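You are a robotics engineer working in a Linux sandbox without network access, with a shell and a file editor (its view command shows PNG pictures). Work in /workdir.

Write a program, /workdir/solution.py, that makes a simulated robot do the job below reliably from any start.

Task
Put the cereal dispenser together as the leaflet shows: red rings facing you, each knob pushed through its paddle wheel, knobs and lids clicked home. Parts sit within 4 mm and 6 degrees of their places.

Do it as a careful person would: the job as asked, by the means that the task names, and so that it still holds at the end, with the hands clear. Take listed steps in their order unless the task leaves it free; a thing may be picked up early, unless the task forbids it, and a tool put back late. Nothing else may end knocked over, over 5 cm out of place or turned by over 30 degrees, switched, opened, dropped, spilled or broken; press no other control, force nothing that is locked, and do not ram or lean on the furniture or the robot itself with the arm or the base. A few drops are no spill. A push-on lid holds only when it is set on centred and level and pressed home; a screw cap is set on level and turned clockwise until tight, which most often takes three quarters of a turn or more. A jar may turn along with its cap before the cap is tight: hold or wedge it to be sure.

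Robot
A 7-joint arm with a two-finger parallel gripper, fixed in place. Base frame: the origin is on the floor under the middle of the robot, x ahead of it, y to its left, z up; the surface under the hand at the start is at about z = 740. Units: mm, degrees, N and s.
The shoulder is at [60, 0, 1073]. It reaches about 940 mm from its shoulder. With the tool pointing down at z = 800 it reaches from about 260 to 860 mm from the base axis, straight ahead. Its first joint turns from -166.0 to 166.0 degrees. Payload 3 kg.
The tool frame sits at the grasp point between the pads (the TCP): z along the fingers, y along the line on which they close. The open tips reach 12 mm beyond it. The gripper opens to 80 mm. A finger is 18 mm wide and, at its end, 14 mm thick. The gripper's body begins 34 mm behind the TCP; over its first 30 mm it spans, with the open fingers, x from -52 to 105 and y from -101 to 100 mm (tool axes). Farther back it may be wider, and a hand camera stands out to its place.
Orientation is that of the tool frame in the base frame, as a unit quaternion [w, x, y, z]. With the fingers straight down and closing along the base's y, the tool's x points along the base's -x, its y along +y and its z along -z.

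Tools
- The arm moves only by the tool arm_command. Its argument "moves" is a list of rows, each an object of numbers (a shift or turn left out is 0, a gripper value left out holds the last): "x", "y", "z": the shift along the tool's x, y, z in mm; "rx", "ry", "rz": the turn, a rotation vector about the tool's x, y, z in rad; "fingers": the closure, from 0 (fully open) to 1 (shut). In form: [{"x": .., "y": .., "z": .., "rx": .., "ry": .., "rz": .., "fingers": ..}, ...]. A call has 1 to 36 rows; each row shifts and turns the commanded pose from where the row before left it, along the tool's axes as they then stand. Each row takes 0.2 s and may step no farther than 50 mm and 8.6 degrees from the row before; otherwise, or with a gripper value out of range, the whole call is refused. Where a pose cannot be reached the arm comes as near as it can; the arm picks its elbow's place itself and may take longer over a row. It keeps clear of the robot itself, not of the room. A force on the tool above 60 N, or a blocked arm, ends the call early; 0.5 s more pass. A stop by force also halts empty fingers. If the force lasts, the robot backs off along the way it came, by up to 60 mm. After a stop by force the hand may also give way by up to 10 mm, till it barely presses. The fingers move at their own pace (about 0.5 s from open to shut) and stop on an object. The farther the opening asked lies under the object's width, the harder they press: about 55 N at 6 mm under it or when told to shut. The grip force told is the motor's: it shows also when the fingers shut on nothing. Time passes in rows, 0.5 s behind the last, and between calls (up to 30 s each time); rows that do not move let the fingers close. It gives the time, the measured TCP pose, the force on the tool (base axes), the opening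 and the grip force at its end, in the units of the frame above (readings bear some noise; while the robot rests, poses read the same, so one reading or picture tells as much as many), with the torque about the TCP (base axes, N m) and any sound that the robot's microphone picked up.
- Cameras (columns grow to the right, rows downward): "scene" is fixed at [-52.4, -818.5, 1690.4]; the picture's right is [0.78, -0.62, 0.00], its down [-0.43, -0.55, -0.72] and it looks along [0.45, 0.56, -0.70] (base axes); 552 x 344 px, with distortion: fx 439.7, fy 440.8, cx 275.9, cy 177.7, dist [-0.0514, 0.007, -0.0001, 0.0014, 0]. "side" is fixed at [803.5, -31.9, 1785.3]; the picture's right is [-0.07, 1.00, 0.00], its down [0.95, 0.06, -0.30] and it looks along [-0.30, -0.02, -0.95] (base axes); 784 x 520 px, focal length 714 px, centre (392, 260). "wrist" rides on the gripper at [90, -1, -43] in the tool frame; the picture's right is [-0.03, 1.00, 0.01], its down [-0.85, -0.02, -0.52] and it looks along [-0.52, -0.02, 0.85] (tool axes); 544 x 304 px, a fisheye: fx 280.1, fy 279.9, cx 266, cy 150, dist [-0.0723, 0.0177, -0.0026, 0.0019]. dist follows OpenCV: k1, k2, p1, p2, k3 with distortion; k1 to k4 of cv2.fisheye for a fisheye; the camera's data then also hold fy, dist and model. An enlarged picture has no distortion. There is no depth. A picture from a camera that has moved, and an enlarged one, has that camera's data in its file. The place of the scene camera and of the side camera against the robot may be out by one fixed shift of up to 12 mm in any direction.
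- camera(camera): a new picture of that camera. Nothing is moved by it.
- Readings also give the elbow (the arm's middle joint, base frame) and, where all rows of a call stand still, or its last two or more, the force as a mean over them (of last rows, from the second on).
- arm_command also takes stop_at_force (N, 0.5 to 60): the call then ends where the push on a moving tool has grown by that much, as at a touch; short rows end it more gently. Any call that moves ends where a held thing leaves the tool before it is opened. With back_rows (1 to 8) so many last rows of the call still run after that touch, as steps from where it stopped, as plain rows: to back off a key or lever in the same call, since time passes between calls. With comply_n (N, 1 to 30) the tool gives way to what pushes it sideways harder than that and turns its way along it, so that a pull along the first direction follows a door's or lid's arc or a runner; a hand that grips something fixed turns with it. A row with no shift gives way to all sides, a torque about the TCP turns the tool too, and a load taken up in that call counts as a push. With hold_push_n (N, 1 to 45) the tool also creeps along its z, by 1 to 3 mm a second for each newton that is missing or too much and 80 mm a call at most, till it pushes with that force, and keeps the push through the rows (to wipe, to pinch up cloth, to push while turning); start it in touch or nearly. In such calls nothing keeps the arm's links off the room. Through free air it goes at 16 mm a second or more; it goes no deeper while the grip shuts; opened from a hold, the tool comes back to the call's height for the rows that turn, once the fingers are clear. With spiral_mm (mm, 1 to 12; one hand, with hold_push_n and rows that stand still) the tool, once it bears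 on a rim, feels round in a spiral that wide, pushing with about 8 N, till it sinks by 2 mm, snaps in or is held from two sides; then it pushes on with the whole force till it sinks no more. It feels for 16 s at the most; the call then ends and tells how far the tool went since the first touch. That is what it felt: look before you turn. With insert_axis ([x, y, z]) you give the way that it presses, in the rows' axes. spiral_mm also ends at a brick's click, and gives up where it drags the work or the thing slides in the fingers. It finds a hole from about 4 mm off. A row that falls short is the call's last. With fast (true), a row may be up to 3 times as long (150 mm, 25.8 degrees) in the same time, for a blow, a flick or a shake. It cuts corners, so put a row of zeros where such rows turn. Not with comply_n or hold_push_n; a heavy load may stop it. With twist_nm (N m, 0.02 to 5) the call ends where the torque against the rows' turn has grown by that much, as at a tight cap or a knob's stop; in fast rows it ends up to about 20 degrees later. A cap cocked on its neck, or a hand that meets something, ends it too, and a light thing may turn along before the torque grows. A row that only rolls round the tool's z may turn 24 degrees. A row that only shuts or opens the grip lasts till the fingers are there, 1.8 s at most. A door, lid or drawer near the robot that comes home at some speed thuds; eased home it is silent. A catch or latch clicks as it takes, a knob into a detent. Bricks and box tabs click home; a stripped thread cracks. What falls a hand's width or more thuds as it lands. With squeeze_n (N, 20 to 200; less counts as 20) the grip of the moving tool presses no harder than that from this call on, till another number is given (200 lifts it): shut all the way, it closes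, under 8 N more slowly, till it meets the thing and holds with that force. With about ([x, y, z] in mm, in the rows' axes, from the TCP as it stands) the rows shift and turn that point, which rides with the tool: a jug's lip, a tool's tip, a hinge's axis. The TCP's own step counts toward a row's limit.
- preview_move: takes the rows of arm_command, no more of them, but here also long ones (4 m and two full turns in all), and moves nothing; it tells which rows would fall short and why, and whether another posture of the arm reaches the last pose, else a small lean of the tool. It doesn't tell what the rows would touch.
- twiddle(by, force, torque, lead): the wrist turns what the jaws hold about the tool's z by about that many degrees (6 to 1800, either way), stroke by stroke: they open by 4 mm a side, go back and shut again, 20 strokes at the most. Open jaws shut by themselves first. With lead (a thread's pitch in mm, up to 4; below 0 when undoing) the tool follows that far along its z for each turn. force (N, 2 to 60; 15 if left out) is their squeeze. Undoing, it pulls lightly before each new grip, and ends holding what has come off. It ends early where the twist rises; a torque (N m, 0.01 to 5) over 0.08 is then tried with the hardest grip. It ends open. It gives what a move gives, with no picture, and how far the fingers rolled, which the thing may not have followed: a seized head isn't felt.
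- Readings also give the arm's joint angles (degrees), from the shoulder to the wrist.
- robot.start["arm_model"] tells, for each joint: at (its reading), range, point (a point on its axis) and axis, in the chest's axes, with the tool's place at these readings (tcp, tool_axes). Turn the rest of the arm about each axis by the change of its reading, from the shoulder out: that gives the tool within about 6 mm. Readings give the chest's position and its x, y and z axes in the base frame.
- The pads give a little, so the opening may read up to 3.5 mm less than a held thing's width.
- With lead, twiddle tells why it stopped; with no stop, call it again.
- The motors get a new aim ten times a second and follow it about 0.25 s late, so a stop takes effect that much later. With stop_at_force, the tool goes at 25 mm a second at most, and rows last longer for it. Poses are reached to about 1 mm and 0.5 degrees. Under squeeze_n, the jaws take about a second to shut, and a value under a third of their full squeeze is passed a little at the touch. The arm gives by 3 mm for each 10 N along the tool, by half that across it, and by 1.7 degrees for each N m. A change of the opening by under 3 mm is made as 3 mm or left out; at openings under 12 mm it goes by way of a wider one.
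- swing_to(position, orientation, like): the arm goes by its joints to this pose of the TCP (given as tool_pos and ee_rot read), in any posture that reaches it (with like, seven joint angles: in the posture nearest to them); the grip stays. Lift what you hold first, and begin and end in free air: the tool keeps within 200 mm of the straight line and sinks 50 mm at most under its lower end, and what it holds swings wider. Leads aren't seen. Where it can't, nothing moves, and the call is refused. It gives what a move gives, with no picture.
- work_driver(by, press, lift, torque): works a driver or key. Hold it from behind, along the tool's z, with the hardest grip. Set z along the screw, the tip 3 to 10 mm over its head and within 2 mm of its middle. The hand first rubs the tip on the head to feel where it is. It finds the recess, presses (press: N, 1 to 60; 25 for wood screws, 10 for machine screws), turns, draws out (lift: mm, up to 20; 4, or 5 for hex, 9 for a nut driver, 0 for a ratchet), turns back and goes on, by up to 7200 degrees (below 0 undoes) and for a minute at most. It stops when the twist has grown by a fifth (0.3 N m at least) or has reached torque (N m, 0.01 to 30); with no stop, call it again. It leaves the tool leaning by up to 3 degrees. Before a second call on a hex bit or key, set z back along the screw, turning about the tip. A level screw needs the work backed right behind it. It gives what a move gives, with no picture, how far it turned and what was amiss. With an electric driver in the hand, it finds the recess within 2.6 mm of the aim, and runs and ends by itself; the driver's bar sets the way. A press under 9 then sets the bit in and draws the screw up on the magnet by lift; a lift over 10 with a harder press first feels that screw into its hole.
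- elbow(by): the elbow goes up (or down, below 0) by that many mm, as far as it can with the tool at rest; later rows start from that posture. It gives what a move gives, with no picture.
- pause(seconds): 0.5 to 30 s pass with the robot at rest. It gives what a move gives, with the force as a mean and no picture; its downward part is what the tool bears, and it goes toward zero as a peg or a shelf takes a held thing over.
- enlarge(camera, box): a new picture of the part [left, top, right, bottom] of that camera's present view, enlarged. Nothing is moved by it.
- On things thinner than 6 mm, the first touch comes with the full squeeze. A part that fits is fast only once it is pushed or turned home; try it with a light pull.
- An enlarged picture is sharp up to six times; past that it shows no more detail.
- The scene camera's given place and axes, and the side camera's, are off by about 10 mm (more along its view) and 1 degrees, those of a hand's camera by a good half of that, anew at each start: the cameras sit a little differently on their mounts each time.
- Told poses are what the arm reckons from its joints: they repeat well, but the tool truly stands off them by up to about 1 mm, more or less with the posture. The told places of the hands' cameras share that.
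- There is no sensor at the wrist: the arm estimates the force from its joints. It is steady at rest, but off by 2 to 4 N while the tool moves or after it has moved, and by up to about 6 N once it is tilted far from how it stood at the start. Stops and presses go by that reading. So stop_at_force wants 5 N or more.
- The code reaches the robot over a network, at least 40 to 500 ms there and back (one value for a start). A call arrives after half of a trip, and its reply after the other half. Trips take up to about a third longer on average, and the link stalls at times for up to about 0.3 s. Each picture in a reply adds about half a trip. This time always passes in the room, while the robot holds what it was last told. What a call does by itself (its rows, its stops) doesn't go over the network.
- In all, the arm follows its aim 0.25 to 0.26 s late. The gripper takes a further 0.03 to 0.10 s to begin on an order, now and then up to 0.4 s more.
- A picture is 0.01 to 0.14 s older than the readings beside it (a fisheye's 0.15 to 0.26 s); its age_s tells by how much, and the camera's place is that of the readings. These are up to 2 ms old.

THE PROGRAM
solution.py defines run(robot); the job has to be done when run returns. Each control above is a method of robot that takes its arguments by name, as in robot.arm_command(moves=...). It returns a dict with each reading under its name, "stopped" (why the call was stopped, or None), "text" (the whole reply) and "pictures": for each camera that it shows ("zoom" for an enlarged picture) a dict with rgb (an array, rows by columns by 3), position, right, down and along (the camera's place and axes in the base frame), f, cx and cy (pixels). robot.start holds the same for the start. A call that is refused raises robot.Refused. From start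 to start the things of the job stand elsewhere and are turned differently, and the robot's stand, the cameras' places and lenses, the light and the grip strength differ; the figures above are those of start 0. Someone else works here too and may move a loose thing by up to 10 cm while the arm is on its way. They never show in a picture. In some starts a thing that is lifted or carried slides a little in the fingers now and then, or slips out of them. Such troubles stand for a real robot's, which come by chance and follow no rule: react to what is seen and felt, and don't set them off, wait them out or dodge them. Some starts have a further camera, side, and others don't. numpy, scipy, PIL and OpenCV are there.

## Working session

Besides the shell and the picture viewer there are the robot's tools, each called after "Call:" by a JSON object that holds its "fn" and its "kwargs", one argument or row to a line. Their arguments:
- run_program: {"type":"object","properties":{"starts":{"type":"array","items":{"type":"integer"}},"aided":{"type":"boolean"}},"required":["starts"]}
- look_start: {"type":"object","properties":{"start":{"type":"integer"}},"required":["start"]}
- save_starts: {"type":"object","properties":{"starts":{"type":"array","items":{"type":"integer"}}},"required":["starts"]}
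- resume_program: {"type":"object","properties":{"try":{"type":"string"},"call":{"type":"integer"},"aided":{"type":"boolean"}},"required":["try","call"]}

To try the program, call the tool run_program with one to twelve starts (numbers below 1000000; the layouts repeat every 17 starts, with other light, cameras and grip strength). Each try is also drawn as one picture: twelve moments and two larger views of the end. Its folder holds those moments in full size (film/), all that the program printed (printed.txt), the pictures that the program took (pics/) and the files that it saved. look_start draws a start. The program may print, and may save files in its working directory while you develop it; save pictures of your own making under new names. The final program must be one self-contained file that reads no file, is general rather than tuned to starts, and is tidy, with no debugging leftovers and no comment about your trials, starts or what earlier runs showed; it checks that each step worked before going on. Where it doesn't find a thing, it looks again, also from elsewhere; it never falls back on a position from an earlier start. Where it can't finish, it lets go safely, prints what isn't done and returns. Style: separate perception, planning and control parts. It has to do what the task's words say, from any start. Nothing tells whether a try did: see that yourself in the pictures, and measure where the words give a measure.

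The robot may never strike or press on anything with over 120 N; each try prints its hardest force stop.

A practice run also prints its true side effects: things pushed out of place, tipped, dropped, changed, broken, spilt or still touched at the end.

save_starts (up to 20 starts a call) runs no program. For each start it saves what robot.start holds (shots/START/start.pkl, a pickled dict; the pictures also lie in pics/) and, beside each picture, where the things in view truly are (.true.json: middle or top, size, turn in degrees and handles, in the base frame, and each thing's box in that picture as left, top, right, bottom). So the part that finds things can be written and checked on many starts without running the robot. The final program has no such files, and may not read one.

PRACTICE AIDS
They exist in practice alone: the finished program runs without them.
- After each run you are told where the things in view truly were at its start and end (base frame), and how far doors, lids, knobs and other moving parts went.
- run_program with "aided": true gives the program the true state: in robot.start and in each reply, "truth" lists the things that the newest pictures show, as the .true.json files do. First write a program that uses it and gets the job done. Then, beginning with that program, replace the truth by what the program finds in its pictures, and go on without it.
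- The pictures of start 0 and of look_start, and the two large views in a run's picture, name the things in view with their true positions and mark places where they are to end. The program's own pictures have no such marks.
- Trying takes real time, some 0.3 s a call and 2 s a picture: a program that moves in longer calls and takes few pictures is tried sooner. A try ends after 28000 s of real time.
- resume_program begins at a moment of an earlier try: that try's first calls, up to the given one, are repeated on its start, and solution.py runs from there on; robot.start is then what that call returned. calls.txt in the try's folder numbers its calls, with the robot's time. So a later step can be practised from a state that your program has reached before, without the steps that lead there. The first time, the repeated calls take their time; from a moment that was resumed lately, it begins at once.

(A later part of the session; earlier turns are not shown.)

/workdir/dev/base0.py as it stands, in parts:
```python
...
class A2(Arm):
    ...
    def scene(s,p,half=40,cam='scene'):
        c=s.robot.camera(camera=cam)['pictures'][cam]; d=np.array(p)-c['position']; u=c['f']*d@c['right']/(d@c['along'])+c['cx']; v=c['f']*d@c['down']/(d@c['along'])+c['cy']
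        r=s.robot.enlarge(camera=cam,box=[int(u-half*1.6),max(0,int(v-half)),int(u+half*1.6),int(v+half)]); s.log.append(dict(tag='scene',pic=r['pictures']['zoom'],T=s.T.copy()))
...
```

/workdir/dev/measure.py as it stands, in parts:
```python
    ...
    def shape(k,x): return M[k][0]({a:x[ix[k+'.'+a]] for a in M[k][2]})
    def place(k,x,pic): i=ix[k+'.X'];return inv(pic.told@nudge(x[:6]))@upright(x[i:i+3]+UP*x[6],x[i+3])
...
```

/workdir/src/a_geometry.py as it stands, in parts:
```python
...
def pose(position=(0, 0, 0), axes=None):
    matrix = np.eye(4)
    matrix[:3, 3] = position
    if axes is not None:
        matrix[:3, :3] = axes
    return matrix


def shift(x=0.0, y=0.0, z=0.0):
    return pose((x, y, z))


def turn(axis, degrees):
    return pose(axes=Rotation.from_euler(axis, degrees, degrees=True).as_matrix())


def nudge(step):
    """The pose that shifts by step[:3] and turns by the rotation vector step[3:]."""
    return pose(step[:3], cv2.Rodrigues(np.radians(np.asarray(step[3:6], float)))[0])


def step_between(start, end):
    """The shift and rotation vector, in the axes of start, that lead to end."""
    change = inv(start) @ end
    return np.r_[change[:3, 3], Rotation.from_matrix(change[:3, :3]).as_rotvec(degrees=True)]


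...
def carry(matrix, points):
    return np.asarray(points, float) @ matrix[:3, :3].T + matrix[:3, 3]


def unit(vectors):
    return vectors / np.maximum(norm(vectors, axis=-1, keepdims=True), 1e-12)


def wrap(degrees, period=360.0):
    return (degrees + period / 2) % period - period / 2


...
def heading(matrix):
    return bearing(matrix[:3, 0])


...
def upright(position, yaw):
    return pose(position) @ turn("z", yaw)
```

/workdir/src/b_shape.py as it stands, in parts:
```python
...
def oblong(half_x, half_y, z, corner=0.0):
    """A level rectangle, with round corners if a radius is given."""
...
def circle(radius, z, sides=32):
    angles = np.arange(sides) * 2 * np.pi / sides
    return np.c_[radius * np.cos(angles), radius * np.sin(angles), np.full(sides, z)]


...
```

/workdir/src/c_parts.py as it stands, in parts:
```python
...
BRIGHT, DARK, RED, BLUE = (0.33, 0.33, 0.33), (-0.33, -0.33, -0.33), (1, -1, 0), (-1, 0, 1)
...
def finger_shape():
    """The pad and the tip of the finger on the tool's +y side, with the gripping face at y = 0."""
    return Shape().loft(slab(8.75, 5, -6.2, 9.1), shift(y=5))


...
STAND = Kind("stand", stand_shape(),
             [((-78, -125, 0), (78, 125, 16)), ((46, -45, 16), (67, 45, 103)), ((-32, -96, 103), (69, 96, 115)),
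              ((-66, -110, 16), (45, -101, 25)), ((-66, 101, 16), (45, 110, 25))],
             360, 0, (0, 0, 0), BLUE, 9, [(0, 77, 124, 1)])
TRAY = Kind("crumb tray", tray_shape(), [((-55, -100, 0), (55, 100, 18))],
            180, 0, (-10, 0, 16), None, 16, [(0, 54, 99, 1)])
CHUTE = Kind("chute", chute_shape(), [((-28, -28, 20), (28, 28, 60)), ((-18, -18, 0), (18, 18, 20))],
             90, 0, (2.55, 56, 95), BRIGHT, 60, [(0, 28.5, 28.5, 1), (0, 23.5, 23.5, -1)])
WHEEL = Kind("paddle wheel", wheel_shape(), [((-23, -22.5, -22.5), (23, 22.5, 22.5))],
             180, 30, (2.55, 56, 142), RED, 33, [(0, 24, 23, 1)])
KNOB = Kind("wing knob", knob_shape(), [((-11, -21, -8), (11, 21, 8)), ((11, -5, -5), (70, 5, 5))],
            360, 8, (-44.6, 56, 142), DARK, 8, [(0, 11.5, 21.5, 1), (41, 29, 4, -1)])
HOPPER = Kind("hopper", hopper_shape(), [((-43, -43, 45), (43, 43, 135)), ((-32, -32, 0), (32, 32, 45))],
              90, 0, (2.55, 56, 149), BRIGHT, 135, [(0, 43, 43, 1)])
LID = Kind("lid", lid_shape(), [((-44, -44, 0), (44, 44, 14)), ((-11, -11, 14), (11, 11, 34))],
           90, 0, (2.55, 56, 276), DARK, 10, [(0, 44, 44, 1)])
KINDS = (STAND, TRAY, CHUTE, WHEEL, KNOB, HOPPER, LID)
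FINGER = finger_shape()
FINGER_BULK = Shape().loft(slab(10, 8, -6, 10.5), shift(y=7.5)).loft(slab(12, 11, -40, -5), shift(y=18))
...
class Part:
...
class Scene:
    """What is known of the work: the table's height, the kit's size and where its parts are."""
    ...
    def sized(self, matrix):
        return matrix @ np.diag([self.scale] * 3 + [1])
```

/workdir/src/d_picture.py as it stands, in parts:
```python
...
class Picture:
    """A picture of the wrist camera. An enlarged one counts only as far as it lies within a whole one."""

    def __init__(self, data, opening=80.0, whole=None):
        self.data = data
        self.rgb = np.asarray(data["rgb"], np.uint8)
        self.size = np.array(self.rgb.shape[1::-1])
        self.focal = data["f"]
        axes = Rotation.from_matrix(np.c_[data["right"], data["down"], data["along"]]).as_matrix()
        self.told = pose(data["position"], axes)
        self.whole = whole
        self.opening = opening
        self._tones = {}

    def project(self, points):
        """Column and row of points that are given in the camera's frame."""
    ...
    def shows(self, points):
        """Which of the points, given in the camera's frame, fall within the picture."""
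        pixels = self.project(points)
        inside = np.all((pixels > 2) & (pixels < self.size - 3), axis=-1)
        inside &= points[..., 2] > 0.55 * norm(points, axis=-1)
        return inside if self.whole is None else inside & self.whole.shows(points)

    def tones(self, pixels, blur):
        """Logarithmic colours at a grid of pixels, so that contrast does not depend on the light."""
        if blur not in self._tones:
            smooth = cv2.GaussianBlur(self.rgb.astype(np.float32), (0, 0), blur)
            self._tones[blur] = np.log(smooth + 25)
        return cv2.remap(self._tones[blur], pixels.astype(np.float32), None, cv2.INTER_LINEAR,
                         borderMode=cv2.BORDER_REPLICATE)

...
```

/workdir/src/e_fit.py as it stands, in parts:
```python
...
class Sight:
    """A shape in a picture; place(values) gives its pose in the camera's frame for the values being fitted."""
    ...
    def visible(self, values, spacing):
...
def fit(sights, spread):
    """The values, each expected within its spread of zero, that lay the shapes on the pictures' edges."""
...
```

```bash
cd /workdir && python - <<'E'
import re
s=open('src/d_picture.py').read()
s=s.replace('''    def __init__(self, data, opening=80.0, whole=None):''','''    def __init__(self, data, whole=None):''')
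s=s.replace('''        self.opening = opening
''','''        self.free = np.zeros(self.rgb.shape[:2], np.uint8)
        self.free[3:-3, 3:-3] = 1
''')
s=s.replace('''        pixels = self.project(points)
        inside = np.all((pixels > 2) & (pixels < self.size - 3), axis=-1)
        inside &= points[..., 2] > 0.55 * norm(points, axis=-1)
''','''        pixels = np.rint(np.clip(self.project(points), 0, self.size - 1)).astype(int)
        inside = (self.free[pixels[..., 1], pixels[..., 0]] > 0) & (points[..., 2] > 0.55 * norm(points, axis=-1))
''')
s=s.replace('''    def tones(self''','''    def cover(self, shape, place):
        """Leaves out the pixels of a shape at that pose in the camera's frame."""
        for corners in np.clip(self.project(carry(place, shape.triangles)), -2e4, 2e4).astype(np.int32):
            cv2.fillConvexPoly(self.free, corners, 0)
            cv2.polylines(self.free, [corners], True, 0, 5)

    def tones(self''')
open('src/d_picture.py','w').write(s)
E
cat > src/f_search.py <<'E'
CELL = 3.0  # the size of a pixel in a plan of the table


def slopes_of(image, signed):
    """An image's slopes as complex numbers; unsigned ones have their angle doubled, so that opposites agree."""
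    slopes = (cv2.Sobel(image, -1, 1, 0) + 1j * cv2.Sobel(image, -1, 0, 1)) / 8
    return slopes if signed else slopes ** 2 / (np.abs(slopes) + 1e-9)


def channels(numbers):
    return np.dstack([numbers.real, numbers.imag]).astype(np.float32)


def plan_edges(views, kind, grid):
    """The directions of the edges in the kind's tint that the views agree on, over a level grid of points."""
    total, weights = 0, 1e-9
    for picture, camera in views:
        points = carry(inv(camera), grid)
        slopes = slopes_of(picture.tones(picture.project(points), 0.7) @ (kind.tint or BRIGHT), kind.tint)
        steepness = np.abs(unit(grid - camera[:3, 3])[..., 2])
        weight = cv2.erode(picture.shows(points).astype(np.uint8), np.ones((3, 3))) * steepness ** 6
        total = total + weight * slopes / np.hypot(np.abs(slopes), 0.04)
        weights = weights + weight
    return channels(total / weights)


def plan_template(kind, scale, yaw):
    """The directions of the edges in the kind's plan."""
    half = int(scale * max(np.hypot(middle + x, y) for middle, x, y, _ in kind.plan) / CELL) + 4
    image = np.zeros((2 * half + 1,) * 2)
    for middle, half_x, half_y, sign in kind.plan:
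        corners = carry(turn("z", yaw) @ shift(middle), oblong(half_x, half_y, 0))[:, :2] * scale / CELL + half
        image += sign * cv2.fillConvexPoly(np.zeros_like(image), np.rint(corners * 16).astype(np.int32), 1, shift=4)
    slopes = slopes_of(cv2.GaussianBlur(image, (0, 0), 0.6 + half / 40), kind.tint)
    return channels(slopes / np.abs(slopes).sum())


def plan_matches(views, kind, scene, count):
    """The poses on the table at which the kind's plan matches the views best, each with its score."""
    xs, ys = np.arange(120, 1080, CELL), np.arange(-660, 840, CELL)
    grid = np.stack(np.meshgrid(xs, ys, scene.table + scene.scale * kind.plan_height), -1)[:, :, 0]
    edges = plan_edges(views, kind, grid)
    yaws = np.arange(0, kind.symmetry, 6.0)
    scores = np.array([sum(cv2.filter2D(edges[..., axis], -1, template[..., axis], borderType=cv2.BORDER_CONSTANT)
                           for axis in (0, 1)) for template in (plan_template(kind, scene.scale, yaw) for yaw in yaws)])
    best, matches = scores.max(0), []
    for _ in range(count):
        row, column = np.unravel_index(best.argmax(), best.shape)
        position = xs[column], ys[row], scene.table + scene.scale * kind.resting
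        matches.append((best[row, column], upright(position, yaws[scores[:, row, column].argmax()])))
        cv2.circle(best, (int(column), int(row)), 7, -1, -1)
    return matches


E
cat > dev/lib.py <<'E'
import glob,pickle,time,sys
for f in sorted(glob.glob('/workdir/src/*.py')): exec(compile(open(f).read(),f,'exec'))
np.set_printoptions(precision=2,suppress=True,linewidth=200)
NAMES={'dispenser stand':STAND,'crumb tray':TRAY,'chute':CHUTE,'paddle wheel':WHEEL,'wing knob':KNOB,'clear hopper':HOPPER,'square lid':LID}
def load(n): return pickle.load(open(glob.glob(f'/workdir/runs/00[89]_start{n}/log.pkl')[0],'rb'))
def true_scene(truth):
    sc=Scene(); st=[t for t in truth if t['name']=='dispenser stand'][0]
    sc.table=st['foot_top_z'][0]; sc.scale=st['size'][0]/250
    for t in truth:
        k=NAMES.get(t['name'])
        if not k: continue
        P=upright([*t['centre'][:2],sc.table+k.resting*sc.scale],t['yaw']+90)
        if k is KNOB: P=P@shift(-29.5*sc.scale)
        sc.parts.append(Part(k,P))
    return sc
def overlay(im,sight,values,col=(0,255,255),k=1):
    p,_=sight.visible(values,1.5)
    for u in sight.picture.project(carry(sight.place(values),p)):
        cv2.circle(im,tuple(np.rint(((u+.5)*k-.5)*16).astype(int)),8,col,-1,cv2.LINE_AA,4)
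    return im
E
cat > dev/t_det.py <<'E'
exec(open('/workdir/dev/lib.py').read())
for n in map(int,sys.argv[1:]):
    d=load(n); T=true_scene(d['truth']); views=[]
    for l in d['log']:
        if l['tag']!='survey': continue
        p=Picture(l['pic'])
        for a in (0,180): p.cover(FINGER_BULK,inv(p.told)@l['T']@turn('z',a)@shift(y=l['w']/2))
        views.append((p,p.told))
    out=f'{n:2d} v{len(views)} '; t0=time.time()
    for k in KINDS:
        sc=Scene() if k is STAND else T
        ms=plan_matches(views,k,sc,5); tr=[p for p in T.parts if p.kind is k]
        out+='| '+k.name[-5:]+' '
        for p in tr:
            c=[(norm((m[1]-p.pose)[:2,3]),i) for i,m in enumerate(ms)]; e,i=min(c)
            out+=f"{ms[i][0]*100:.0f}#{i}({e:.0f},{wrap(heading(ms[i][1])-heading(p.pose),min(k.symmetry,180 if k is STAND else 360)):.0f}) "
        fs=[m[0] for m in ms if all(norm((m[1]-p.pose)[:2,3])>20 for p in tr)]
        out+=f'F{max(fs)*100:.0f} '
    print(out,f'{time.time()-t0:.1f}s')
E
python dev/t_det.py $(seq 0 16)
```

```text
 0 v6 | stand 54#0(6,0) F31 |  tray 49#0(9,3) F37 | chute 37#0(6,-1) 33#1(4,2) F31 | wheel 76#0(1,-3) 72#1(4,3) F34 |  knob 49#0(7,-2) 47#1(10,2) F45 | opper 45#0(4,-1) 38#1(6,-1) F35 | lid 68#0(8,0) 65#1(12,3) F44  5.2s
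 1 v3 | stand 51#0(10,-2) F48 |  tray 35#3(8,4) F40 | chute 53#1(7,5) 60#0(7,-3) F32 | wheel 77#0(7,-8) 75#1(9,-20) F56 |  knob 61#0(6,-4) 61#1(8,-3) F60 | opper 44#0(276,41) 36#2(61,19) F44 | lid 73#1(1,0) 73#0(2,-3) F53  4.5s
 2 v6 | stand 35#1(10,-1) F27 |  tray 48#0(8,-3) F38 | chute 33#2(4,4) 39#0(9,-7) F36 | wheel 75#1(4,-2) 76#0(6,-2) F44 |  knob 49#2(509,-133) 49#2(454,-83) F56 | opper 34#1(4,2) 45#0(17,-2) F33 | lid 65#1(4,1) 67#0(8,-1) F47  5.2s
 3 v3 | stand 45#0(11,2) F32 |  tray 51#0(11,-1) F36 | chute 66#0(11,1) 65#1(13,-1) F32 | wheel 68#0(4,-1) 66#1(10,5) F62 |  knob 56#0(9,-3) 53#1(11,-5) F48 | opper 35#4(350,-14) 35#4(430,-32) F45 | lid 49#3(10,-1) 68#1(11,2) F51  4.3s
 4 v3 | stand 53#0(6,-3) F32 |  tray 55#0(3,2) F42 | chute 58#1(5,-5) 63#0(6,0) F31 | wheel 75#0(6,-10) 70#1(7,-10) F47 |  knob 63#1(0,-6) 60#2(4,-7) F63 | opper 43#0(363,32) 43#0(470,-44) F43 | lid 78#1(6,2) 80#0(2,-3) F57  4.4s
 5 v5 | stand 43#0(9,0) F29 |  tray 47#0(11,-2) F39 | chute 71#0(2,2) 62#1(3,-2) F37 | wheel 78#1(3,-3) 83#0(5,-3) F39 |  knob 58#0(5,-2) 55#1(8,-5) F51 | opper 38#1(1,-2) 46#0(3,2) F32 | lid 76#0(8,0) 71#1(9,0) F46  4.8s
 6 v3 | stand 42#0(10,3) F37 |  tray 52#0(5,0) F42 | chute 68#1(6,2) 68#0(6,1) F35 | wheel 70#0(3,-12) 61#3(6,9) F66 |  knob 59#1(2,-5) 57#2(3,-5) F63 | opper 36#4(232,-35) 36#4(57,-6) F46 | lid 81#0(8,1) 80#1(6,1) F51  4.4s
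 7 v3 | stand 46#0(6,-1) F33 |  tray 41#0(5,2) F39 | chute 62#0(5,-2) 58#1(5,6) F33 | wheel 69#0(6,-10) 65#1(5,-10) F47 |  knob 53#0(4,-3) 53#0(135,-23) F52 | opper 50#0(338,-32) 50#0(515,-3) F50 | lid 73#1(3,3) 78#0(3,-1) F61  4.4s
 8 v6 | stand 34#1(8,3) F28 |  tray 51#0(4,2) F36 | chute 56#1(6,-1) 60#0(5,3) F40 | wheel 83#0(5,-1) 83#1(6,-1) F40 |  knob 49#2(5,-1) 57#0(6,-3) F49 | opper 35#1(239,-11) 52#0(6,4) F35 | lid 71#1(4,4) 73#0(5,1) F45  5.1s
 9 v6 | stand 46#0(14,0) F30 |  tray 52#0(6,0) F43 | chute 63#1(5,4) 66#0(5,-1) F28 | wheel 84#0(5,1) 78#1(7,1) F48 |  knob 57#0(6,-3) 56#1(6,-8) F52 | opper 46#2(6,0) 52#0(6,0) F50 | lid 79#0(8,-3) 79#1(6,0) F48  5.1s
10 v6 | stand 50#0(7,1) F30 |  tray 53#0(1,-2) F41 | chute 66#0(7,2) 61#1(6,-2) F27 | wheel 64#2(8,-4) 62#3(9,-4) F65 |  knob 54#1(4,-2) 52#2(6,-2) F55 | opper 32#2(324,-24) 35#0(9,0) F33 | lid 82#0(4,0) 79#1(2,2) F57  5.0s
11 v6 | stand 53#0(3,2) F33 |  tray 45#0(6,2) F38 | chute 64#1(3,-4) 71#0(3,-3) F33 | wheel 84#0(1,0) 80#1(1,0) F41 |  knob 57#0(3,-2) 57#1(4,-6) F53 | opper 54#0(6,0) 45#1(7,4) F37 | lid 81#0(6,1) 78#1(5,1) F56  5.1s
12 v6 | stand 27#1(9,-1) F25 |  tray 55#0(7,-1) F41 | chute 55#1(8,0) 64#0(8,1) F31 | wheel 84#0(10,-3) 80#1(9,0) F46 |  knob 49#1(11,-1) 51#0(10,-6) F44 | opper 45#1(13,0) 47#0(11,0) F38 | lid 75#0(6,1) 72#1(8,-3) F46  5.3s
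13 v6 | stand 52#0(1,-1) F33 |  tray 48#0(5,-2) F38 | chute 66#0(5,4) 58#1(5,-2) F36 | wheel 86#0(4,1) 82#1(4,1) F38 |  knob 57#1(1,-5) 61#0(0,-8) F57 | opper 44#2(6,5) 44#2(144,10) F50 | lid 79#0(2,-1) 74#1(4,2) F48  5.2s
14 v6 | stand 48#0(7,1) F32 |  tray 56#0(3,-2) F44 | chute 60#1(1,3) 64#0(2,2) F26 | wheel 81#0(6,6) 75#1(4,7) F49 |  knob 46#1(5,-180) 46#2(7,168) F52 | opper 37#3(149,-20) 38#2(11,1) F38 | lid 77#1(12,-1) 77#0(9,2) F56  5.1s
15 v6 | stand 40#0(9,3) F25 |  tray 51#0(7,1) F40 | chute 68#0(11,0) 62#1(8,0) F50 | wheel 86#0(9,-1) 84#1(9,-3) F51 |  knob 49#3(5,-1) 55#0(5,-6) F54 | opper 47#1(14,3) 53#0(10,1) F44 | lid 81#1(6,1) 83#0(6,-2) F47  5.1s
16 v6 | stand 38#0(11,2) F31 |  tray 52#0(9,1) F38 | chute 67#1(5,1) 67#0(8,1) F28 | wheel 81#0(8,-1) 73#1(8,-2) F50 |  knob 57#0(7,-6) 52#2(10,-6) F55 | opper 44#0(10,1) 41#1(27,-7) F41 | lid 69#0(9,-2) 65#1(15,4) F46  5.1s
```

```bash
cd /workdir && cat > dev/t_col.py <<'E'
exec(open('/workdir/dev/lib.py').read())
ims=[]
for n,j in ((2,3),(8,3),(10,3),(13,3),(14,3),(16,3),(2,0),(14,0),(7,1),(1,2),(4,2),(6,2)):
    d=load(n); l=[l for l in d['log'] if l['tag']=='survey'][j]
    im=l['pic']['rgb'][...,::-1].copy(); cv2.putText(im,str(n),(5,20),0,.7,(0,255,255),2); ims.append(im)
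cv2.imwrite('v/m.png',np.vstack([np.hstack(ims[i:i+3]) for i in range(0,12,3)]))
E
python dev/t_col.py
```

```text
(no output)
```

View /workdir/v/m.png

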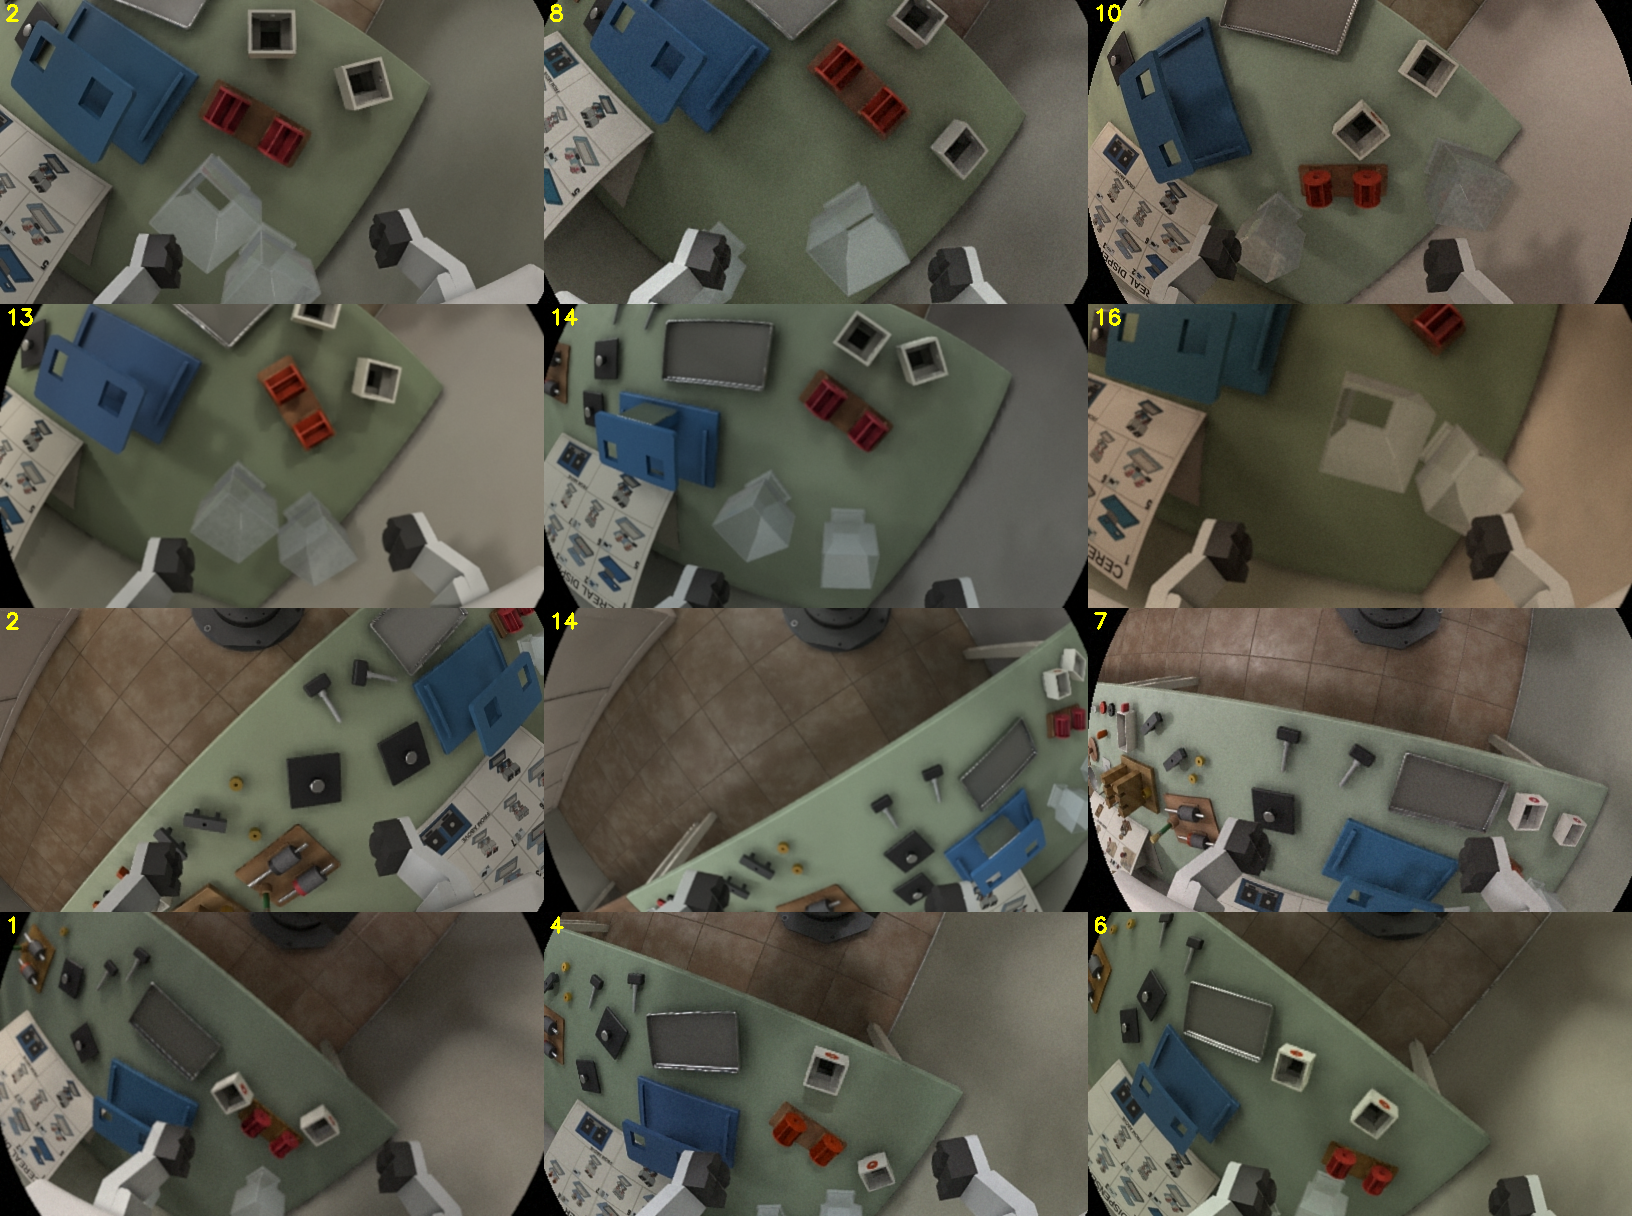

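```bash
cd /workdir && cat > dev/t_cal.py <<'E'
exec(open('/workdir/dev/lib.py').read())
import json
res={};ims=[]
for n in map(int,sys.argv[1:]):
    d=load(n); T=true_scene(d['truth']); whole=Picture(d['whole']); t0=time.time()
    P={}
    mount=np.mean([inv(l['T'])@Picture(l['pic']).told for l in d['log']],0)
    for l in d['log']:
        p=Picture(l['pic'],None if l['tag']=='survey' else whole); p.w=l['w']
        if l['tag']!='fingers':
            for a in (0,180): p.cover(FINGER_BULK,inv(mount)@turn('z',a)@shift(y=l['w']/2))
        P.setdefault(l['tag'],[]).append(p)
    sc=Scene()
    def stand_fit(pics,S,E,s,spread):
        sights=[Sight(p,STAND.shape,lambda v,p=p:inv(p.told@E@nudge(v[5:]))@S@upright(v[:3],v[3])@np.diag([s+v[4]]*3+[1]),[]) for p in pics]
        f=fit(sights,spread); v=f.values
        return f,S@upright(v[:3],v[3]),E@nudge(v[5:]),s+v[4]
    ms=plan_matches([(p,p.told) for p in P['survey'][:3]],STAND,sc,1)
    c=[stand_fit(P['survey'][:3],m@turn('z',a),np.eye(4),1,[8,8,6,3,.04,2,2,5,.4,.4,.4]) for _,m in ms for a in (0,180)]
    sup=[round(x[0].support,2) for x in c]
    f,S,E,s=max(c,key=lambda x:x[0].support); tr=T.parts[0].pose
    o=f'{n:2d} {np.array(sup)} {step_between(tr,S)[[0,1,2,5]]} {s-T.scale:.3f} |'
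    f,S,E,s=stand_fit(P['survey']+P['stand'],S,E,s,[3,3,4,1,.02,2,2,5,.4,.4,.4])
    f,S,E,s=stand_fit(P['survey']+P['stand'],S,E,s,[3,3,4,1,.02,2,2,5,.4,.4,.4])
    print(o,len(P['stand']),f'{f.support:.2f} {step_between(tr,S)[[0,1,2,5]]} {s-T.scale:.3f} E',step_between(np.eye(4),E),f'{time.time()-t0:.1f}s')
    res[n]=dict(S=S,E=E,s=s,mount=mount)
    p=P['fingers'][2]; im=p.rgb[...,::-1].copy()
    for a in (0,180): overlay(im,Sight(p,FINGER,lambda v:inv(mount@E)@turn('z',a)@shift(y=p.w/2),[]),0)
    ims.append(im[130:400])
pickle.dump(res,open('/tmp/cal.pkl','wb'))
while len(ims)%3: ims.append(0*ims[0])
cv2.imwrite('v/m.png',np.vstack([np.hstack(ims[i:i+3]) for i in range(0,len(ims),3)][:4]))
E
python dev/t_cal.py $(seq 0 16)
```

```text
 0 [0.39 0.48] [-2.08  2.11 -5.43 -0.09] -0.008 | 4 0.56 [-0.1   0.72  1.15 -0.14] 0.000 E [  0.63   1.32 -11.95   0.26  -0.47   0.36] 1.8s
 1 [0.32 0.33] [ 16.75 -10.28  -0.64 179.52] 0.078 | 4 0.26 [  10.01  -15.09   -1.81 -179.73] 0.103 E [-3.34  2.54 -0.26  1.31  1.05  0.36] 1.5s
 2 [0.5  0.41] [-1.81 -4.12 -3.21  0.52] -0.009 | 4 0.57 [-0.59 -0.82  0.37  0.51] -0.001 E [  2.34  -0.5  -12.54   0.37  -0.22   0.11] 1.7s
 3 [0.42 0.33] [-12.99   7.17  -1.34  -0.29] 0.014 | 4 0.56 [ 0.93 -0.86  0.9   0.31] 0.003 E [ 5.93 -7.01  2.31  0.31 -0.07 -0.64] 1.6s
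 4 [0.44 0.36] [ 3.1  -7.3  -5.17 -1.13] 0.000 | 4 0.55 [-0.52  0.15  1.7  -0.36] -0.003 E [ 3.76 -1.76 -1.15 -0.35 -0.19 -0.43] 1.5s
 5 [0.47 0.37] [ 1.47  0.05  0.03 -0.23] -0.002 | 4 0.57 [ 0.71 -0.14  0.8  -0.34] -0.002 E [-1.12  1.65 -2.61  0.62 -0.16 -0.02] 1.6s
 6 [0.34 0.39] [-4.4   0.32  2.94  0.36] -0.011 | 4 0.52 [ 0.4  -0.08  0.24  0.16] 0.001 E [-1.99  0.03 -0.09 -0.42  0.05 -0.06] 1.5s
 7 [0.33 0.4 ] [ 3.46 -3.84 -2.8  -0.41] -0.004 | 4 0.54 [-0.93 -0.01  1.44 -0.26] -0.003 E [ 4.73 -0.84 -6.42  0.35 -0.14  0.15] 1.6s
 8 [0.43 0.38] [-3.34 -2.21  5.76  0.27] -0.014 | 4 0.52 [ 0.27 -0.1   1.06  0.53] -0.002 E [-1.69 -1.86 -0.73 -0.12  0.74  0.34] 1.8s
 9 [0.45 0.37] [ 8.96 -4.41 -5.69 -0.18] 0.011 | 4 0.53 [-0.11  0.31  1.44  0.2 ] -0.002 E [ 3.83 -5.06  3.13  0.02  0.08 -0.06] 1.8s
10 [0.38 0.51] [ 3.72 -3.98 -1.   -0.15] -0.002 | 4 0.56 [-0.85 -1.09  1.86  0.24] -0.004 E [ 2.51 -0.45 -0.68 -0.06  0.19 -0.32] 1.7s
11 [0.38 0.34] [-5.89  1.03  4.2   0.27] -0.012 | 4 0.46 [-0.81  0.26  1.18  0.41] 0.001 E [-0.46  2.22 -2.19  0.09 -0.17 -0.05] 1.6s
12 [0.45 0.37] [ 4.97 -9.97 -4.5  -1.06] 0.003 | 4 0.53 [-0.42  0.55  0.68 -0.11] -0.002 E [ 7.42  0.76  5.01  0.16  0.32 -0.15] 1.7s
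13 [0.39 0.42] [-0.44 -2.18 -0.24 -0.79] -0.005 | 4 0.51 [ 0.09  0.7   1.01 -0.56] -0.001 E [-2.32  0.85 -4.06  0.23  0.64 -0.21] 1.6s
14 [0.34 0.36] [-7.84 -1.8   4.58 -0.13] 0.002 | 4 0.45 [ 0.02 -0.62  1.44 -0.16] -0.001 E [-1.96 -3.54  9.92  0.23  0.26  0.48] 1.6s
15 [0.39 0.48] [ 4.34 -4.9  -3.63  0.37] -0.010 | 4 0.54 [-0.55  0.64 -0.06 -0.2 ] 0.000 E [-4.94  8.85  2.45  0.35  0.16  0.45] 1.6s
16 [0.31 0.41] [-7.05  0.56  0.34  0.13] -0.017 | 4 0.49 [-0.88 -0.12  0.95  0.04] -0.001 E [ 2.96  3.59 -4.48 -0.07 -0.94  0.34] 1.7s
```

View /workdir/v/m.png

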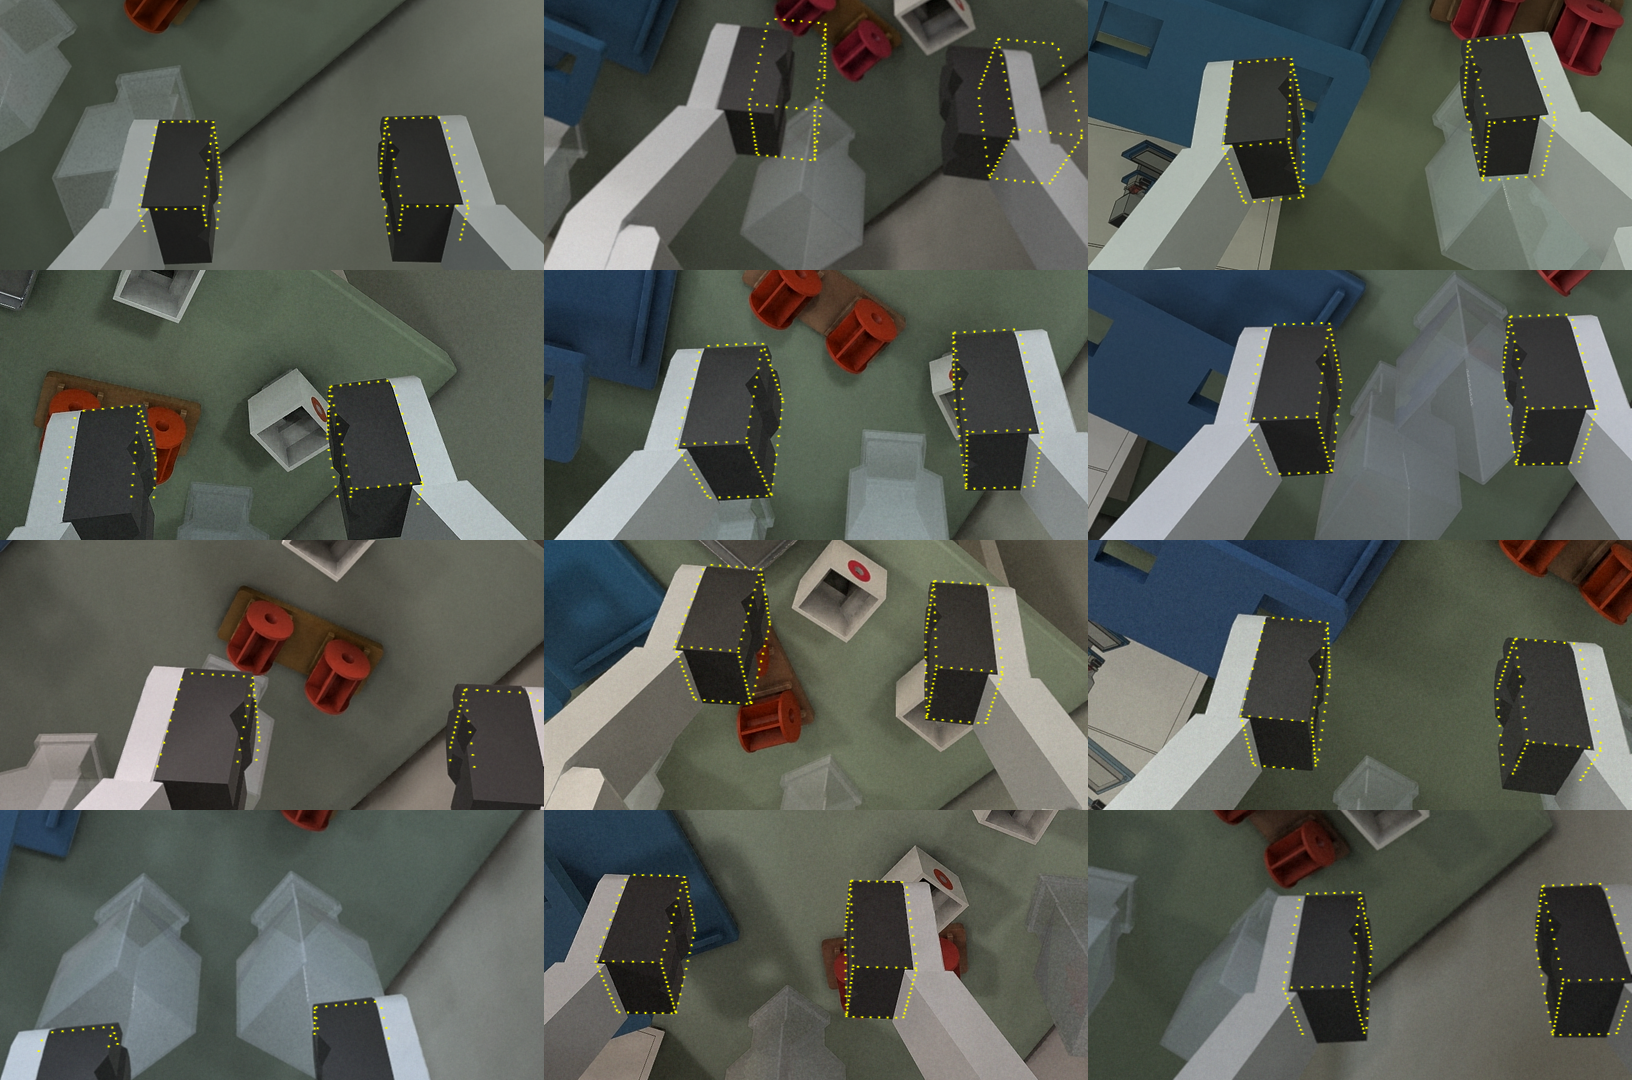

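```bash
cd /workdir && python - <<'E'
s=open('dev/t_cal.py').read()
a=s.index('    ms=plan_matches'); b=s.index("    print(o,len")
s=s[:a]+'''    ms=plan_matches([(p,p.told) for p in P['survey']],STAND,sc,1)
    c=[]
    for _,m in ms:
      for a in (0,180):
        x=(None,m@turn('z',a),np.eye(4),1)
        for k in range(3): x=stand_fit(P['stand'],*x[1:],[6,6,5,2,.04,4,4,5,.4,.4,.4])
        c.append(x)
    sup=[round(x[0].support,2) for x in c]
    f,S,E,s=max(c,key=lambda x:x[0].support); tr=T.parts[0].pose
    o=f'{n:2d} {np.array(sup)} |'
'''+s[b:]
open('dev/t_cal.py','w').write(s)
E
python dev/t_cal.py $(seq 0 16)
```

```text
 0 [0.41 0.6 ] | 4 0.60 [0.01 0.7  0.67 0.06] -0.008 E [ 0.76  0.98 -8.42  0.3  -0.51  0.17] 2.4s
 1 [0.48 0.39] | 4 0.48 [ 0.4  -0.73  2.2   0.  ] -0.002 E [ 4.6  -2.25 -5.4  -0.19  0.    0.26] 2.0s
 2 [0.61 0.42] | 4 0.61 [-0.59 -0.82  0.81  0.26] -0.008 E [  3.32  -0.72 -10.23   0.33  -0.41   0.3 ] 2.1s
 3 [0.62 0.35] | 4 0.62 [ 0.86 -0.86  0.01  0.69] 0.008 E [ 4.68 -7.13  1.2   0.36  0.16 -0.95] 2.1s
 4 [0.59 0.41] | 4 0.59 [-0.53  0.15  1.76 -0.24] -0.003 E [ 3.66 -1.66 -1.05 -0.34 -0.17 -0.54] 2.0s
 5 [0.61 0.39] | 4 0.61 [ 0.64 -0.04  1.56  0.12] -0.002 E [-2.78  1.85 -3.26  0.58  0.16 -0.4 ] 2.0s
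 6 [0.41 0.59] | 4 0.59 [ 0.39 -0.06  0.46  0.32] -0.000 E [-2.47  0.13  0.24 -0.42  0.15 -0.2 ] 2.0s
 7 [0.39 0.59] | 4 0.59 [-0.9   0.    1.03 -0.27] -0.001 E [ 4.47 -0.87 -6.59  0.38 -0.09  0.16] 1.9s
 8 [0.56 0.38] | 4 0.56 [ 0.18 -0.03  1.59  0.86] 0.005 E [-2.72 -1.7  -3.34 -0.2   0.89  0.06] 2.1s
 9 [0.56 0.4 ] | 4 0.56 [-0.09  0.34  1.77  0.56] -0.008 E [ 3.   -5.12  5.09  0.02  0.2  -0.38] 2.1s
10 [0.36 0.61] | 4 0.61 [-0.71 -1.02  0.72 -0.35] -0.009 E [ 4.35 -0.86  2.49  0.   -0.19  0.16] 2.1s
11 [0.52 0.42] | 4 0.52 [-0.84  0.34  2.11  0.66] -0.003 E [-0.77  2.44 -1.46  0.05 -0.11 -0.27] 1.9s
12 [0.59 0.4 ] | 4 0.59 [-0.37  0.54  0.4  -0.03] -0.003 E [ 7.61  0.6   5.76  0.17  0.27 -0.23] 2.1s
13 [0.41 0.53] | 4 0.53 [ 0.07  0.75  1.54 -0.17] -0.006 E [-3.28  0.93 -2.67  0.23  0.81 -0.55] 2.1s
14 [0.37 0.53] | 4 0.53 [-0.03 -0.6   1.19 -0.19] -0.005 E [-1.49 -3.64 11.44  0.26  0.17  0.49] 2.0s
15 [0.39 0.59] | 4 0.59 [-0.65  0.71 -0.79 -0.41] -0.005 E [-4.02  8.51  5.02  0.41 -0.06  0.61] 2.1s
16 [0.32 0.54] | 4 0.54 [-0.87 -0.08  1.49  0.16] -0.010 E [ 3.13  3.5  -1.73 -0.08 -0.98  0.21] 2.0s
```

```bash
cd /workdir && python - <<'E'
s=open('dev/t_cal.py').read()
a=s.index("    print(o,len")
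s=s[:a]+'''    def full(S,E,s,fs):
        sights=[Sight(p,STAND.shape,lambda v,p=p:inv(p.told@E@nudge(v[5:]))@S@upright(v[:3],v[3])@np.diag([s+v[4]]*3+[1]),[]) for p in P['survey']+P['stand']]
        sights+=[Sight(p,FINGER,lambda v,p=p,a=a:inv(mount@E@nudge(v[5:]))@shift(v[11],v[14],v[13])@turn('z',a)@shift(y=p.w/2+v[12]),[]) for p in P['fingers'] for a in (0,180)]
        f=fit(sights,[2,2,2,1,.01,1.5,1.5,2,.3,.3,.3]+fs); v=f.values
        return f,S@upright(v[:3],v[3]),E@nudge(v[5:]),s+v[4]
    f,S,E,s=full(S,E,s,[1,.5,1,1]); f,S,E,s=full(S,E,s,[1,.5,1,1]); o+=str(f.values[11:]); FF.append(f.values[11:])
    f,S,E,s=full(S,E,s,[0]*4)
'''+s[a:]
s=s.replace("res={};","res={};FF=[];")+"\nprint(np.mean(FF,0),np.std(FF,0))"
open('dev/t_cal.py','w').write(s)
E
python dev/t_cal.py $(seq 0 16)
```

```text
 0 [0.41 0.6 ] |[-1.15 -0.11  0.88 -0.25] 4 0.54 [-0.09  0.72  1.37 -0.14] 0.004 E [  0.92   0.65 -13.36   0.1   -0.51   0.36] 3.2s
 1 [0.48 0.39] |[-1.04 -0.15 -0.11 -0.49] 4 0.42 [ 0.58 -0.91 -0.42 -0.28] 0.006 E [ 5.33 -3.37 -6.42 -0.16 -0.11  0.5 ] 2.9s
 2 [0.61 0.42] |[-1.03 -0.01  0.94 -0.43] 4 0.54 [-0.6  -0.84  0.77  0.47] 0.002 E [  2.92  -0.71 -13.97   0.28  -0.32   0.12] 3.3s
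 3 [0.62 0.35] |[-0.44 -0.26  0.33  0.33] 4 0.53 [ 0.83 -0.84 -0.07  0.37] 0.009 E [ 5.57 -7.71  0.9   0.25 -0.01 -0.68] 2.9s
 4 [0.59 0.41] |[-1.02 -0.15  0.02 -0.13] 4 0.50 [-0.41  0.02  0.05 -0.43] 0.004 E [ 3.97 -2.73 -2.14 -0.39 -0.26 -0.37] 3.0s
 5 [0.61 0.39] |[-1.21 -0.06  0.15  0.09] 4 0.53 [ 0.78 -0.18  0.43 -0.34] 0.001 E [-1.26  0.7  -3.34  0.47 -0.15 -0.01] 3.4s
 6 [0.41 0.59] |[-1.22 -0.11  0.96 -0.68] 4 0.51 [ 0.41 -0.11  0.09  0.11] 0.007 E [-1.34 -0.24 -2.35 -0.48 -0.07 -0.06] 2.9s
 7 [0.39 0.59] |[-0.68 -0.18 -0.04 -0.26] 4 0.51 [-0.79 -0.08 -0.11 -0.35] 0.003 E [ 5.25 -1.49 -7.28  0.36 -0.23  0.21] 2.9s
 8 [0.56 0.38] |[-0.75 -0.12  0.21 -0.44] 4 0.48 [ 0.3  -0.15  0.99  0.5 ] 0.000 E [-1.01 -2.45 -1.48 -0.24  0.61  0.35] 3.2s
 9 [0.56 0.4 ] |[-1.18 -0.24  0.95 -0.01] 4 0.52 [-0.12  0.33  1.9   0.21] -0.000 E [ 3.93 -5.33  2.03 -0.08  0.08 -0.07] 3.3s
10 [0.36 0.61] |[-0.54 -0.17  0.05 -0.06] 4 0.52 [-0.8  -1.09  1.57  0.21] -0.002 E [ 2.69 -0.91 -1.13 -0.13  0.16 -0.31] 3.4s
11 [0.52 0.42] |[-0.77 -0.19 -0.02  0.17] 4 0.45 [-0.77  0.24  0.76  0.44] 0.003 E [-0.77  1.42 -2.66 -0.03 -0.13 -0.05] 3.3s
12 [0.59 0.4 ] |[-1.79  0.01  0.75  0.26] 4 0.53 [-0.36  0.56  0.55 -0.1 ] 0.002 E [ 7.02 -0.31  3.85 -0.05  0.38 -0.14] 3.3s
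13 [0.41 0.53] |[-1.39 -0.05  0.82 -0.03] 4 0.50 [ 0.08  0.69  1.53 -0.56] 0.002 E [-2.3   0.41 -5.69  0.08  0.65 -0.22] 3.4s
14 [0.37 0.53] |[-1.2  -0.15  0.83 -0.21] 4 0.46 [-0.02 -0.6   1.19 -0.16] 0.004 E [-1.77 -4.17  8.17  0.11  0.2   0.49] 3.3s
15 [0.39 0.59] |[-0.58  0.03  0.82 -0.77] 4 0.51 [-0.48  0.67  0.7  -0.26] 0.002 E [-3.64  9.06  1.29  0.32 -0.05  0.44] 3.2s
16 [0.32 0.54] |[-1.05  0.02  0.38 -0.14] 4 0.48 [-0.88 -0.12  0.97  0.  ] 0.002 E [ 3.1   3.06 -5.25 -0.19 -0.97  0.37] 3.3s
[-1.   -0.11  0.47 -0.18] [0.33 0.09 0.4  0.3 ]
```

```bash
cd /workdir && sed -i 's/return Shape().loft(slab(8.75, 5, -6.2, 9.1), shift(y=5))/return Shape().loft(slab(8, 5, -5.8, 9.5), shift(-0.2, 4.9))/' src/c_parts.py && cat > dev/t_det.py <<'E'
exec(open('/workdir/dev/lib.py').read())
cal=pickle.load(open('/tmp/cal.pkl','rb'))
kinds=[eval(k) for k in sys.argv[1].split(',')]
for n in map(int,sys.argv[2:]):
    d=load(n); T=true_scene(d['truth']); views=[]; E=cal[n]['E']; mount=cal[n]['mount']@E
    for l in d['log']:
        if l['tag']!='survey': continue
        p=Picture(l['pic'])
        for a in (0,180): p.cover(FINGER_BULK,inv(mount)@turn('z',a)@shift(y=l['w']/2))
        views.append((p,p.told@E))
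    out=f'{n:2d} v{len(views)} '; t0=time.time()
    for k in kinds:
        ms=plan_matches(views,k,T,10); tr=[p for p in T.parts if p.kind is k]; R=[]
        for sc,m in ms:
            f=fit([Sight(p,k.shape,lambda v,c=c:T.sized(inv(c)@m@upright([v[0],v[1],0],v[2])),[(STAND.shape,T.sized(inv(c)@T.parts[0].pose))]) for p,c in views],[6,6,6])
            R.append((sc*f.support,sc,f.support,m@upright([*f.values[:2],0],f.values[2])))
        R.sort(key=lambda r:-r[0])
        out+='| '+k.name[-5:]+' '
        for p in tr:
            c=[(round(norm((m[3]-p.pose)[:2,3])/8),i) for i,m in enumerate(R)]; _,i=min(c); e=norm((R[i][3]-p.pose)[:2,3])
            out+=f"{R[i][1]*100:.0f}/{R[i][2]*100:.0f}#{i}({e:.0f},{wrap(heading(R[i][3])-heading(p.pose),k.symmetry):.0f}) "
        fs=[m for m in R if all(norm((m[3]-p.pose)[:2,3])>40 for p in tr)]
        if fs: out+=f'F{fs[0][1]*100:.0f}/{fs[0][2]*100:.0f} '
    print(out,f'{time.time()-t0:.1f}s')
E
python dev/t_det.py KNOB,HOPPER,WHEEL 0 2 5 8 9 10 11 12 13 14 15 16
```

```text
 0 v6 |  knob 62/49#0(1,-2) 57/50#1(1,-2) F43/22 | opper 53/64#0(0,-0) 36/55#1(1,0) F32/28 | wheel 81/30#1(0,-0) 75/35#0(1,0) F37/16  4.2s
 2 v6 |  knob 57/50#1(0,-1) 61/49#0(1,-2) F54/31 | opper 40/58#1(1,-0) 45/52#0(1,0) F30/22 | wheel 86/27#1(1,1) 81/31#0(1,1) F35/16  4.1s
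 5 v5 |  knob 61/52#0(1,-2) 58/48#1(1,-3) F57/21 | opper 38/56#1(1,-0) 48/57#0(1,0) F30/19 | wheel 78/24#1(1,-1) 84/23#0(1,-1) F38/18  3.9s
 8 v6 |  knob 54/46#1(1,-1) 61/49#0(2,-1) F50/21 | opper 51/62#0(248,-9) 51/62#0(1,-0) F32/25 | wheel 85/26#1(1,2) 82/29#0(1,0) F34/21  4.0s
 9 v6 |  knob 56/47#0(1,-3) 57/46#1(2,-3) F50/32 | opper 48/61#1(1,-0) 54/63#0(1,-1) F49/22 | wheel 84/27#1(2,0) 79/33#0(1,1) F44/15  4.1s
10 v6 |  knob 54/49#0(1,-1) 52/51#1(2,-1) F42/33 | opper 37/48#0(333,-36) 37/48#0(1,-0) F28/30 | wheel 65/47#1(2,-0) 65/49#0(2,1) F40/21  4.1s
11 v6 |  knob 57/41#1(1,-2) 57/43#0(1,-2) F42/31 | opper 54/60#0(1,0) 44/63#1(2,0) F31/32 | wheel 83/24#1(2,-0) 79/26#0(1,-1) F34/25  4.3s
12 v6 |  knob 60/51#0(1,-2) 55/51#1(1,-3) F42/31 | opper 52/63#0(1,-0) 49/64#1(1,-1) F34/25 | wheel 84/31#0(1,1) 79/32#1(0,0) F38/24  4.5s
13 v6 |  knob 57/42#1(1,-2) 60/45#0(0,-3) F56/25 | opper 45/53#0(2,-1) 33/44#1(2,-1) F51/25 | wheel 87/23#0(2,1) 82/23#1(1,3) F37/17  4.1s
14 v6 |  knob 57/43#0(1,-2) 55/39#1(2,-3) F57/23 | opper 46/52#1(3,-2) 51/61#0(3,1) F37/16 | wheel 82/27#0(1,2) 79/27#1(2,2) F46/16  4.4s
15 v6 |  knob 55/46#1(2,-2) 61/50#0(2,-2) F54/23 | opper 48/65#1(1,-0) 53/67#0(1,-0) F41/20 | wheel 85/25#0(2,0) 85/23#1(3,2) F35/26  4.2s
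16 v6 |  knob 58/45#0(1,-4) 54/33#1(2,-2) F43/36 | opper 44/55#0(1,1) 37/43#1(0,-0) F38/25 | wheel 81/25#0(1,1) 73/28#1(0,-2) F38/16  4.2s
```

```bash
cd /workdir && cat > /tmp/t.py <<'E'
exec(open('/workdir/dev/lib.py').read())
cal=pickle.load(open('/tmp/cal.pkl','rb'))[0]; E=cal['E']
T=true_scene(load(0)['truth']); L=pickle.load(open('runs/005_start0/log.pkl','rb')); ims=[]
for part in [p for p in T.parts if p.kind is KNOB]:
  for i,l in enumerate(L):
    p=Picture(l['pic']); c=p.told@E; mid=carry(inv(c)@part.pose,[30,0,0])
    if not p.shows(mid) or p.focal/norm(mid)<2: continue
    s=Sight(p,KNOB.shape,lambda v:T.sized(inv(c)@part.pose@upright([v[0],v[1],0],v[2])),[])
    f=fit([s],[3,3,3]); print(i,f.values,f.support,p.focal/norm(mid))
    im=overlay(p.rgb[...,::-1].copy(),s,f.values); overlay(im,s,0*f.values,(0,0,255)); ims.append(cv2.resize(im,(544,544)))
cv2.imwrite('v/m.png',np.hstack(ims[:3]))
E
python /tmp/t.py
```

```text
26 [0.64 0.45 0.37] 0.7006007527548774 4.494166936062398
27 [0.48 0.92 0.35] 0.5222624536639651 5.178828031772744
28 [-0.08  0.76  0.13] 0.5810311233798486 5.236017294975688
29 [0.83 0.43 0.46] 0.6674672600025058 5.179548537716246
30 [0.11 0.84 0.33] 0.5586256058921966 2.6333786652287374
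```

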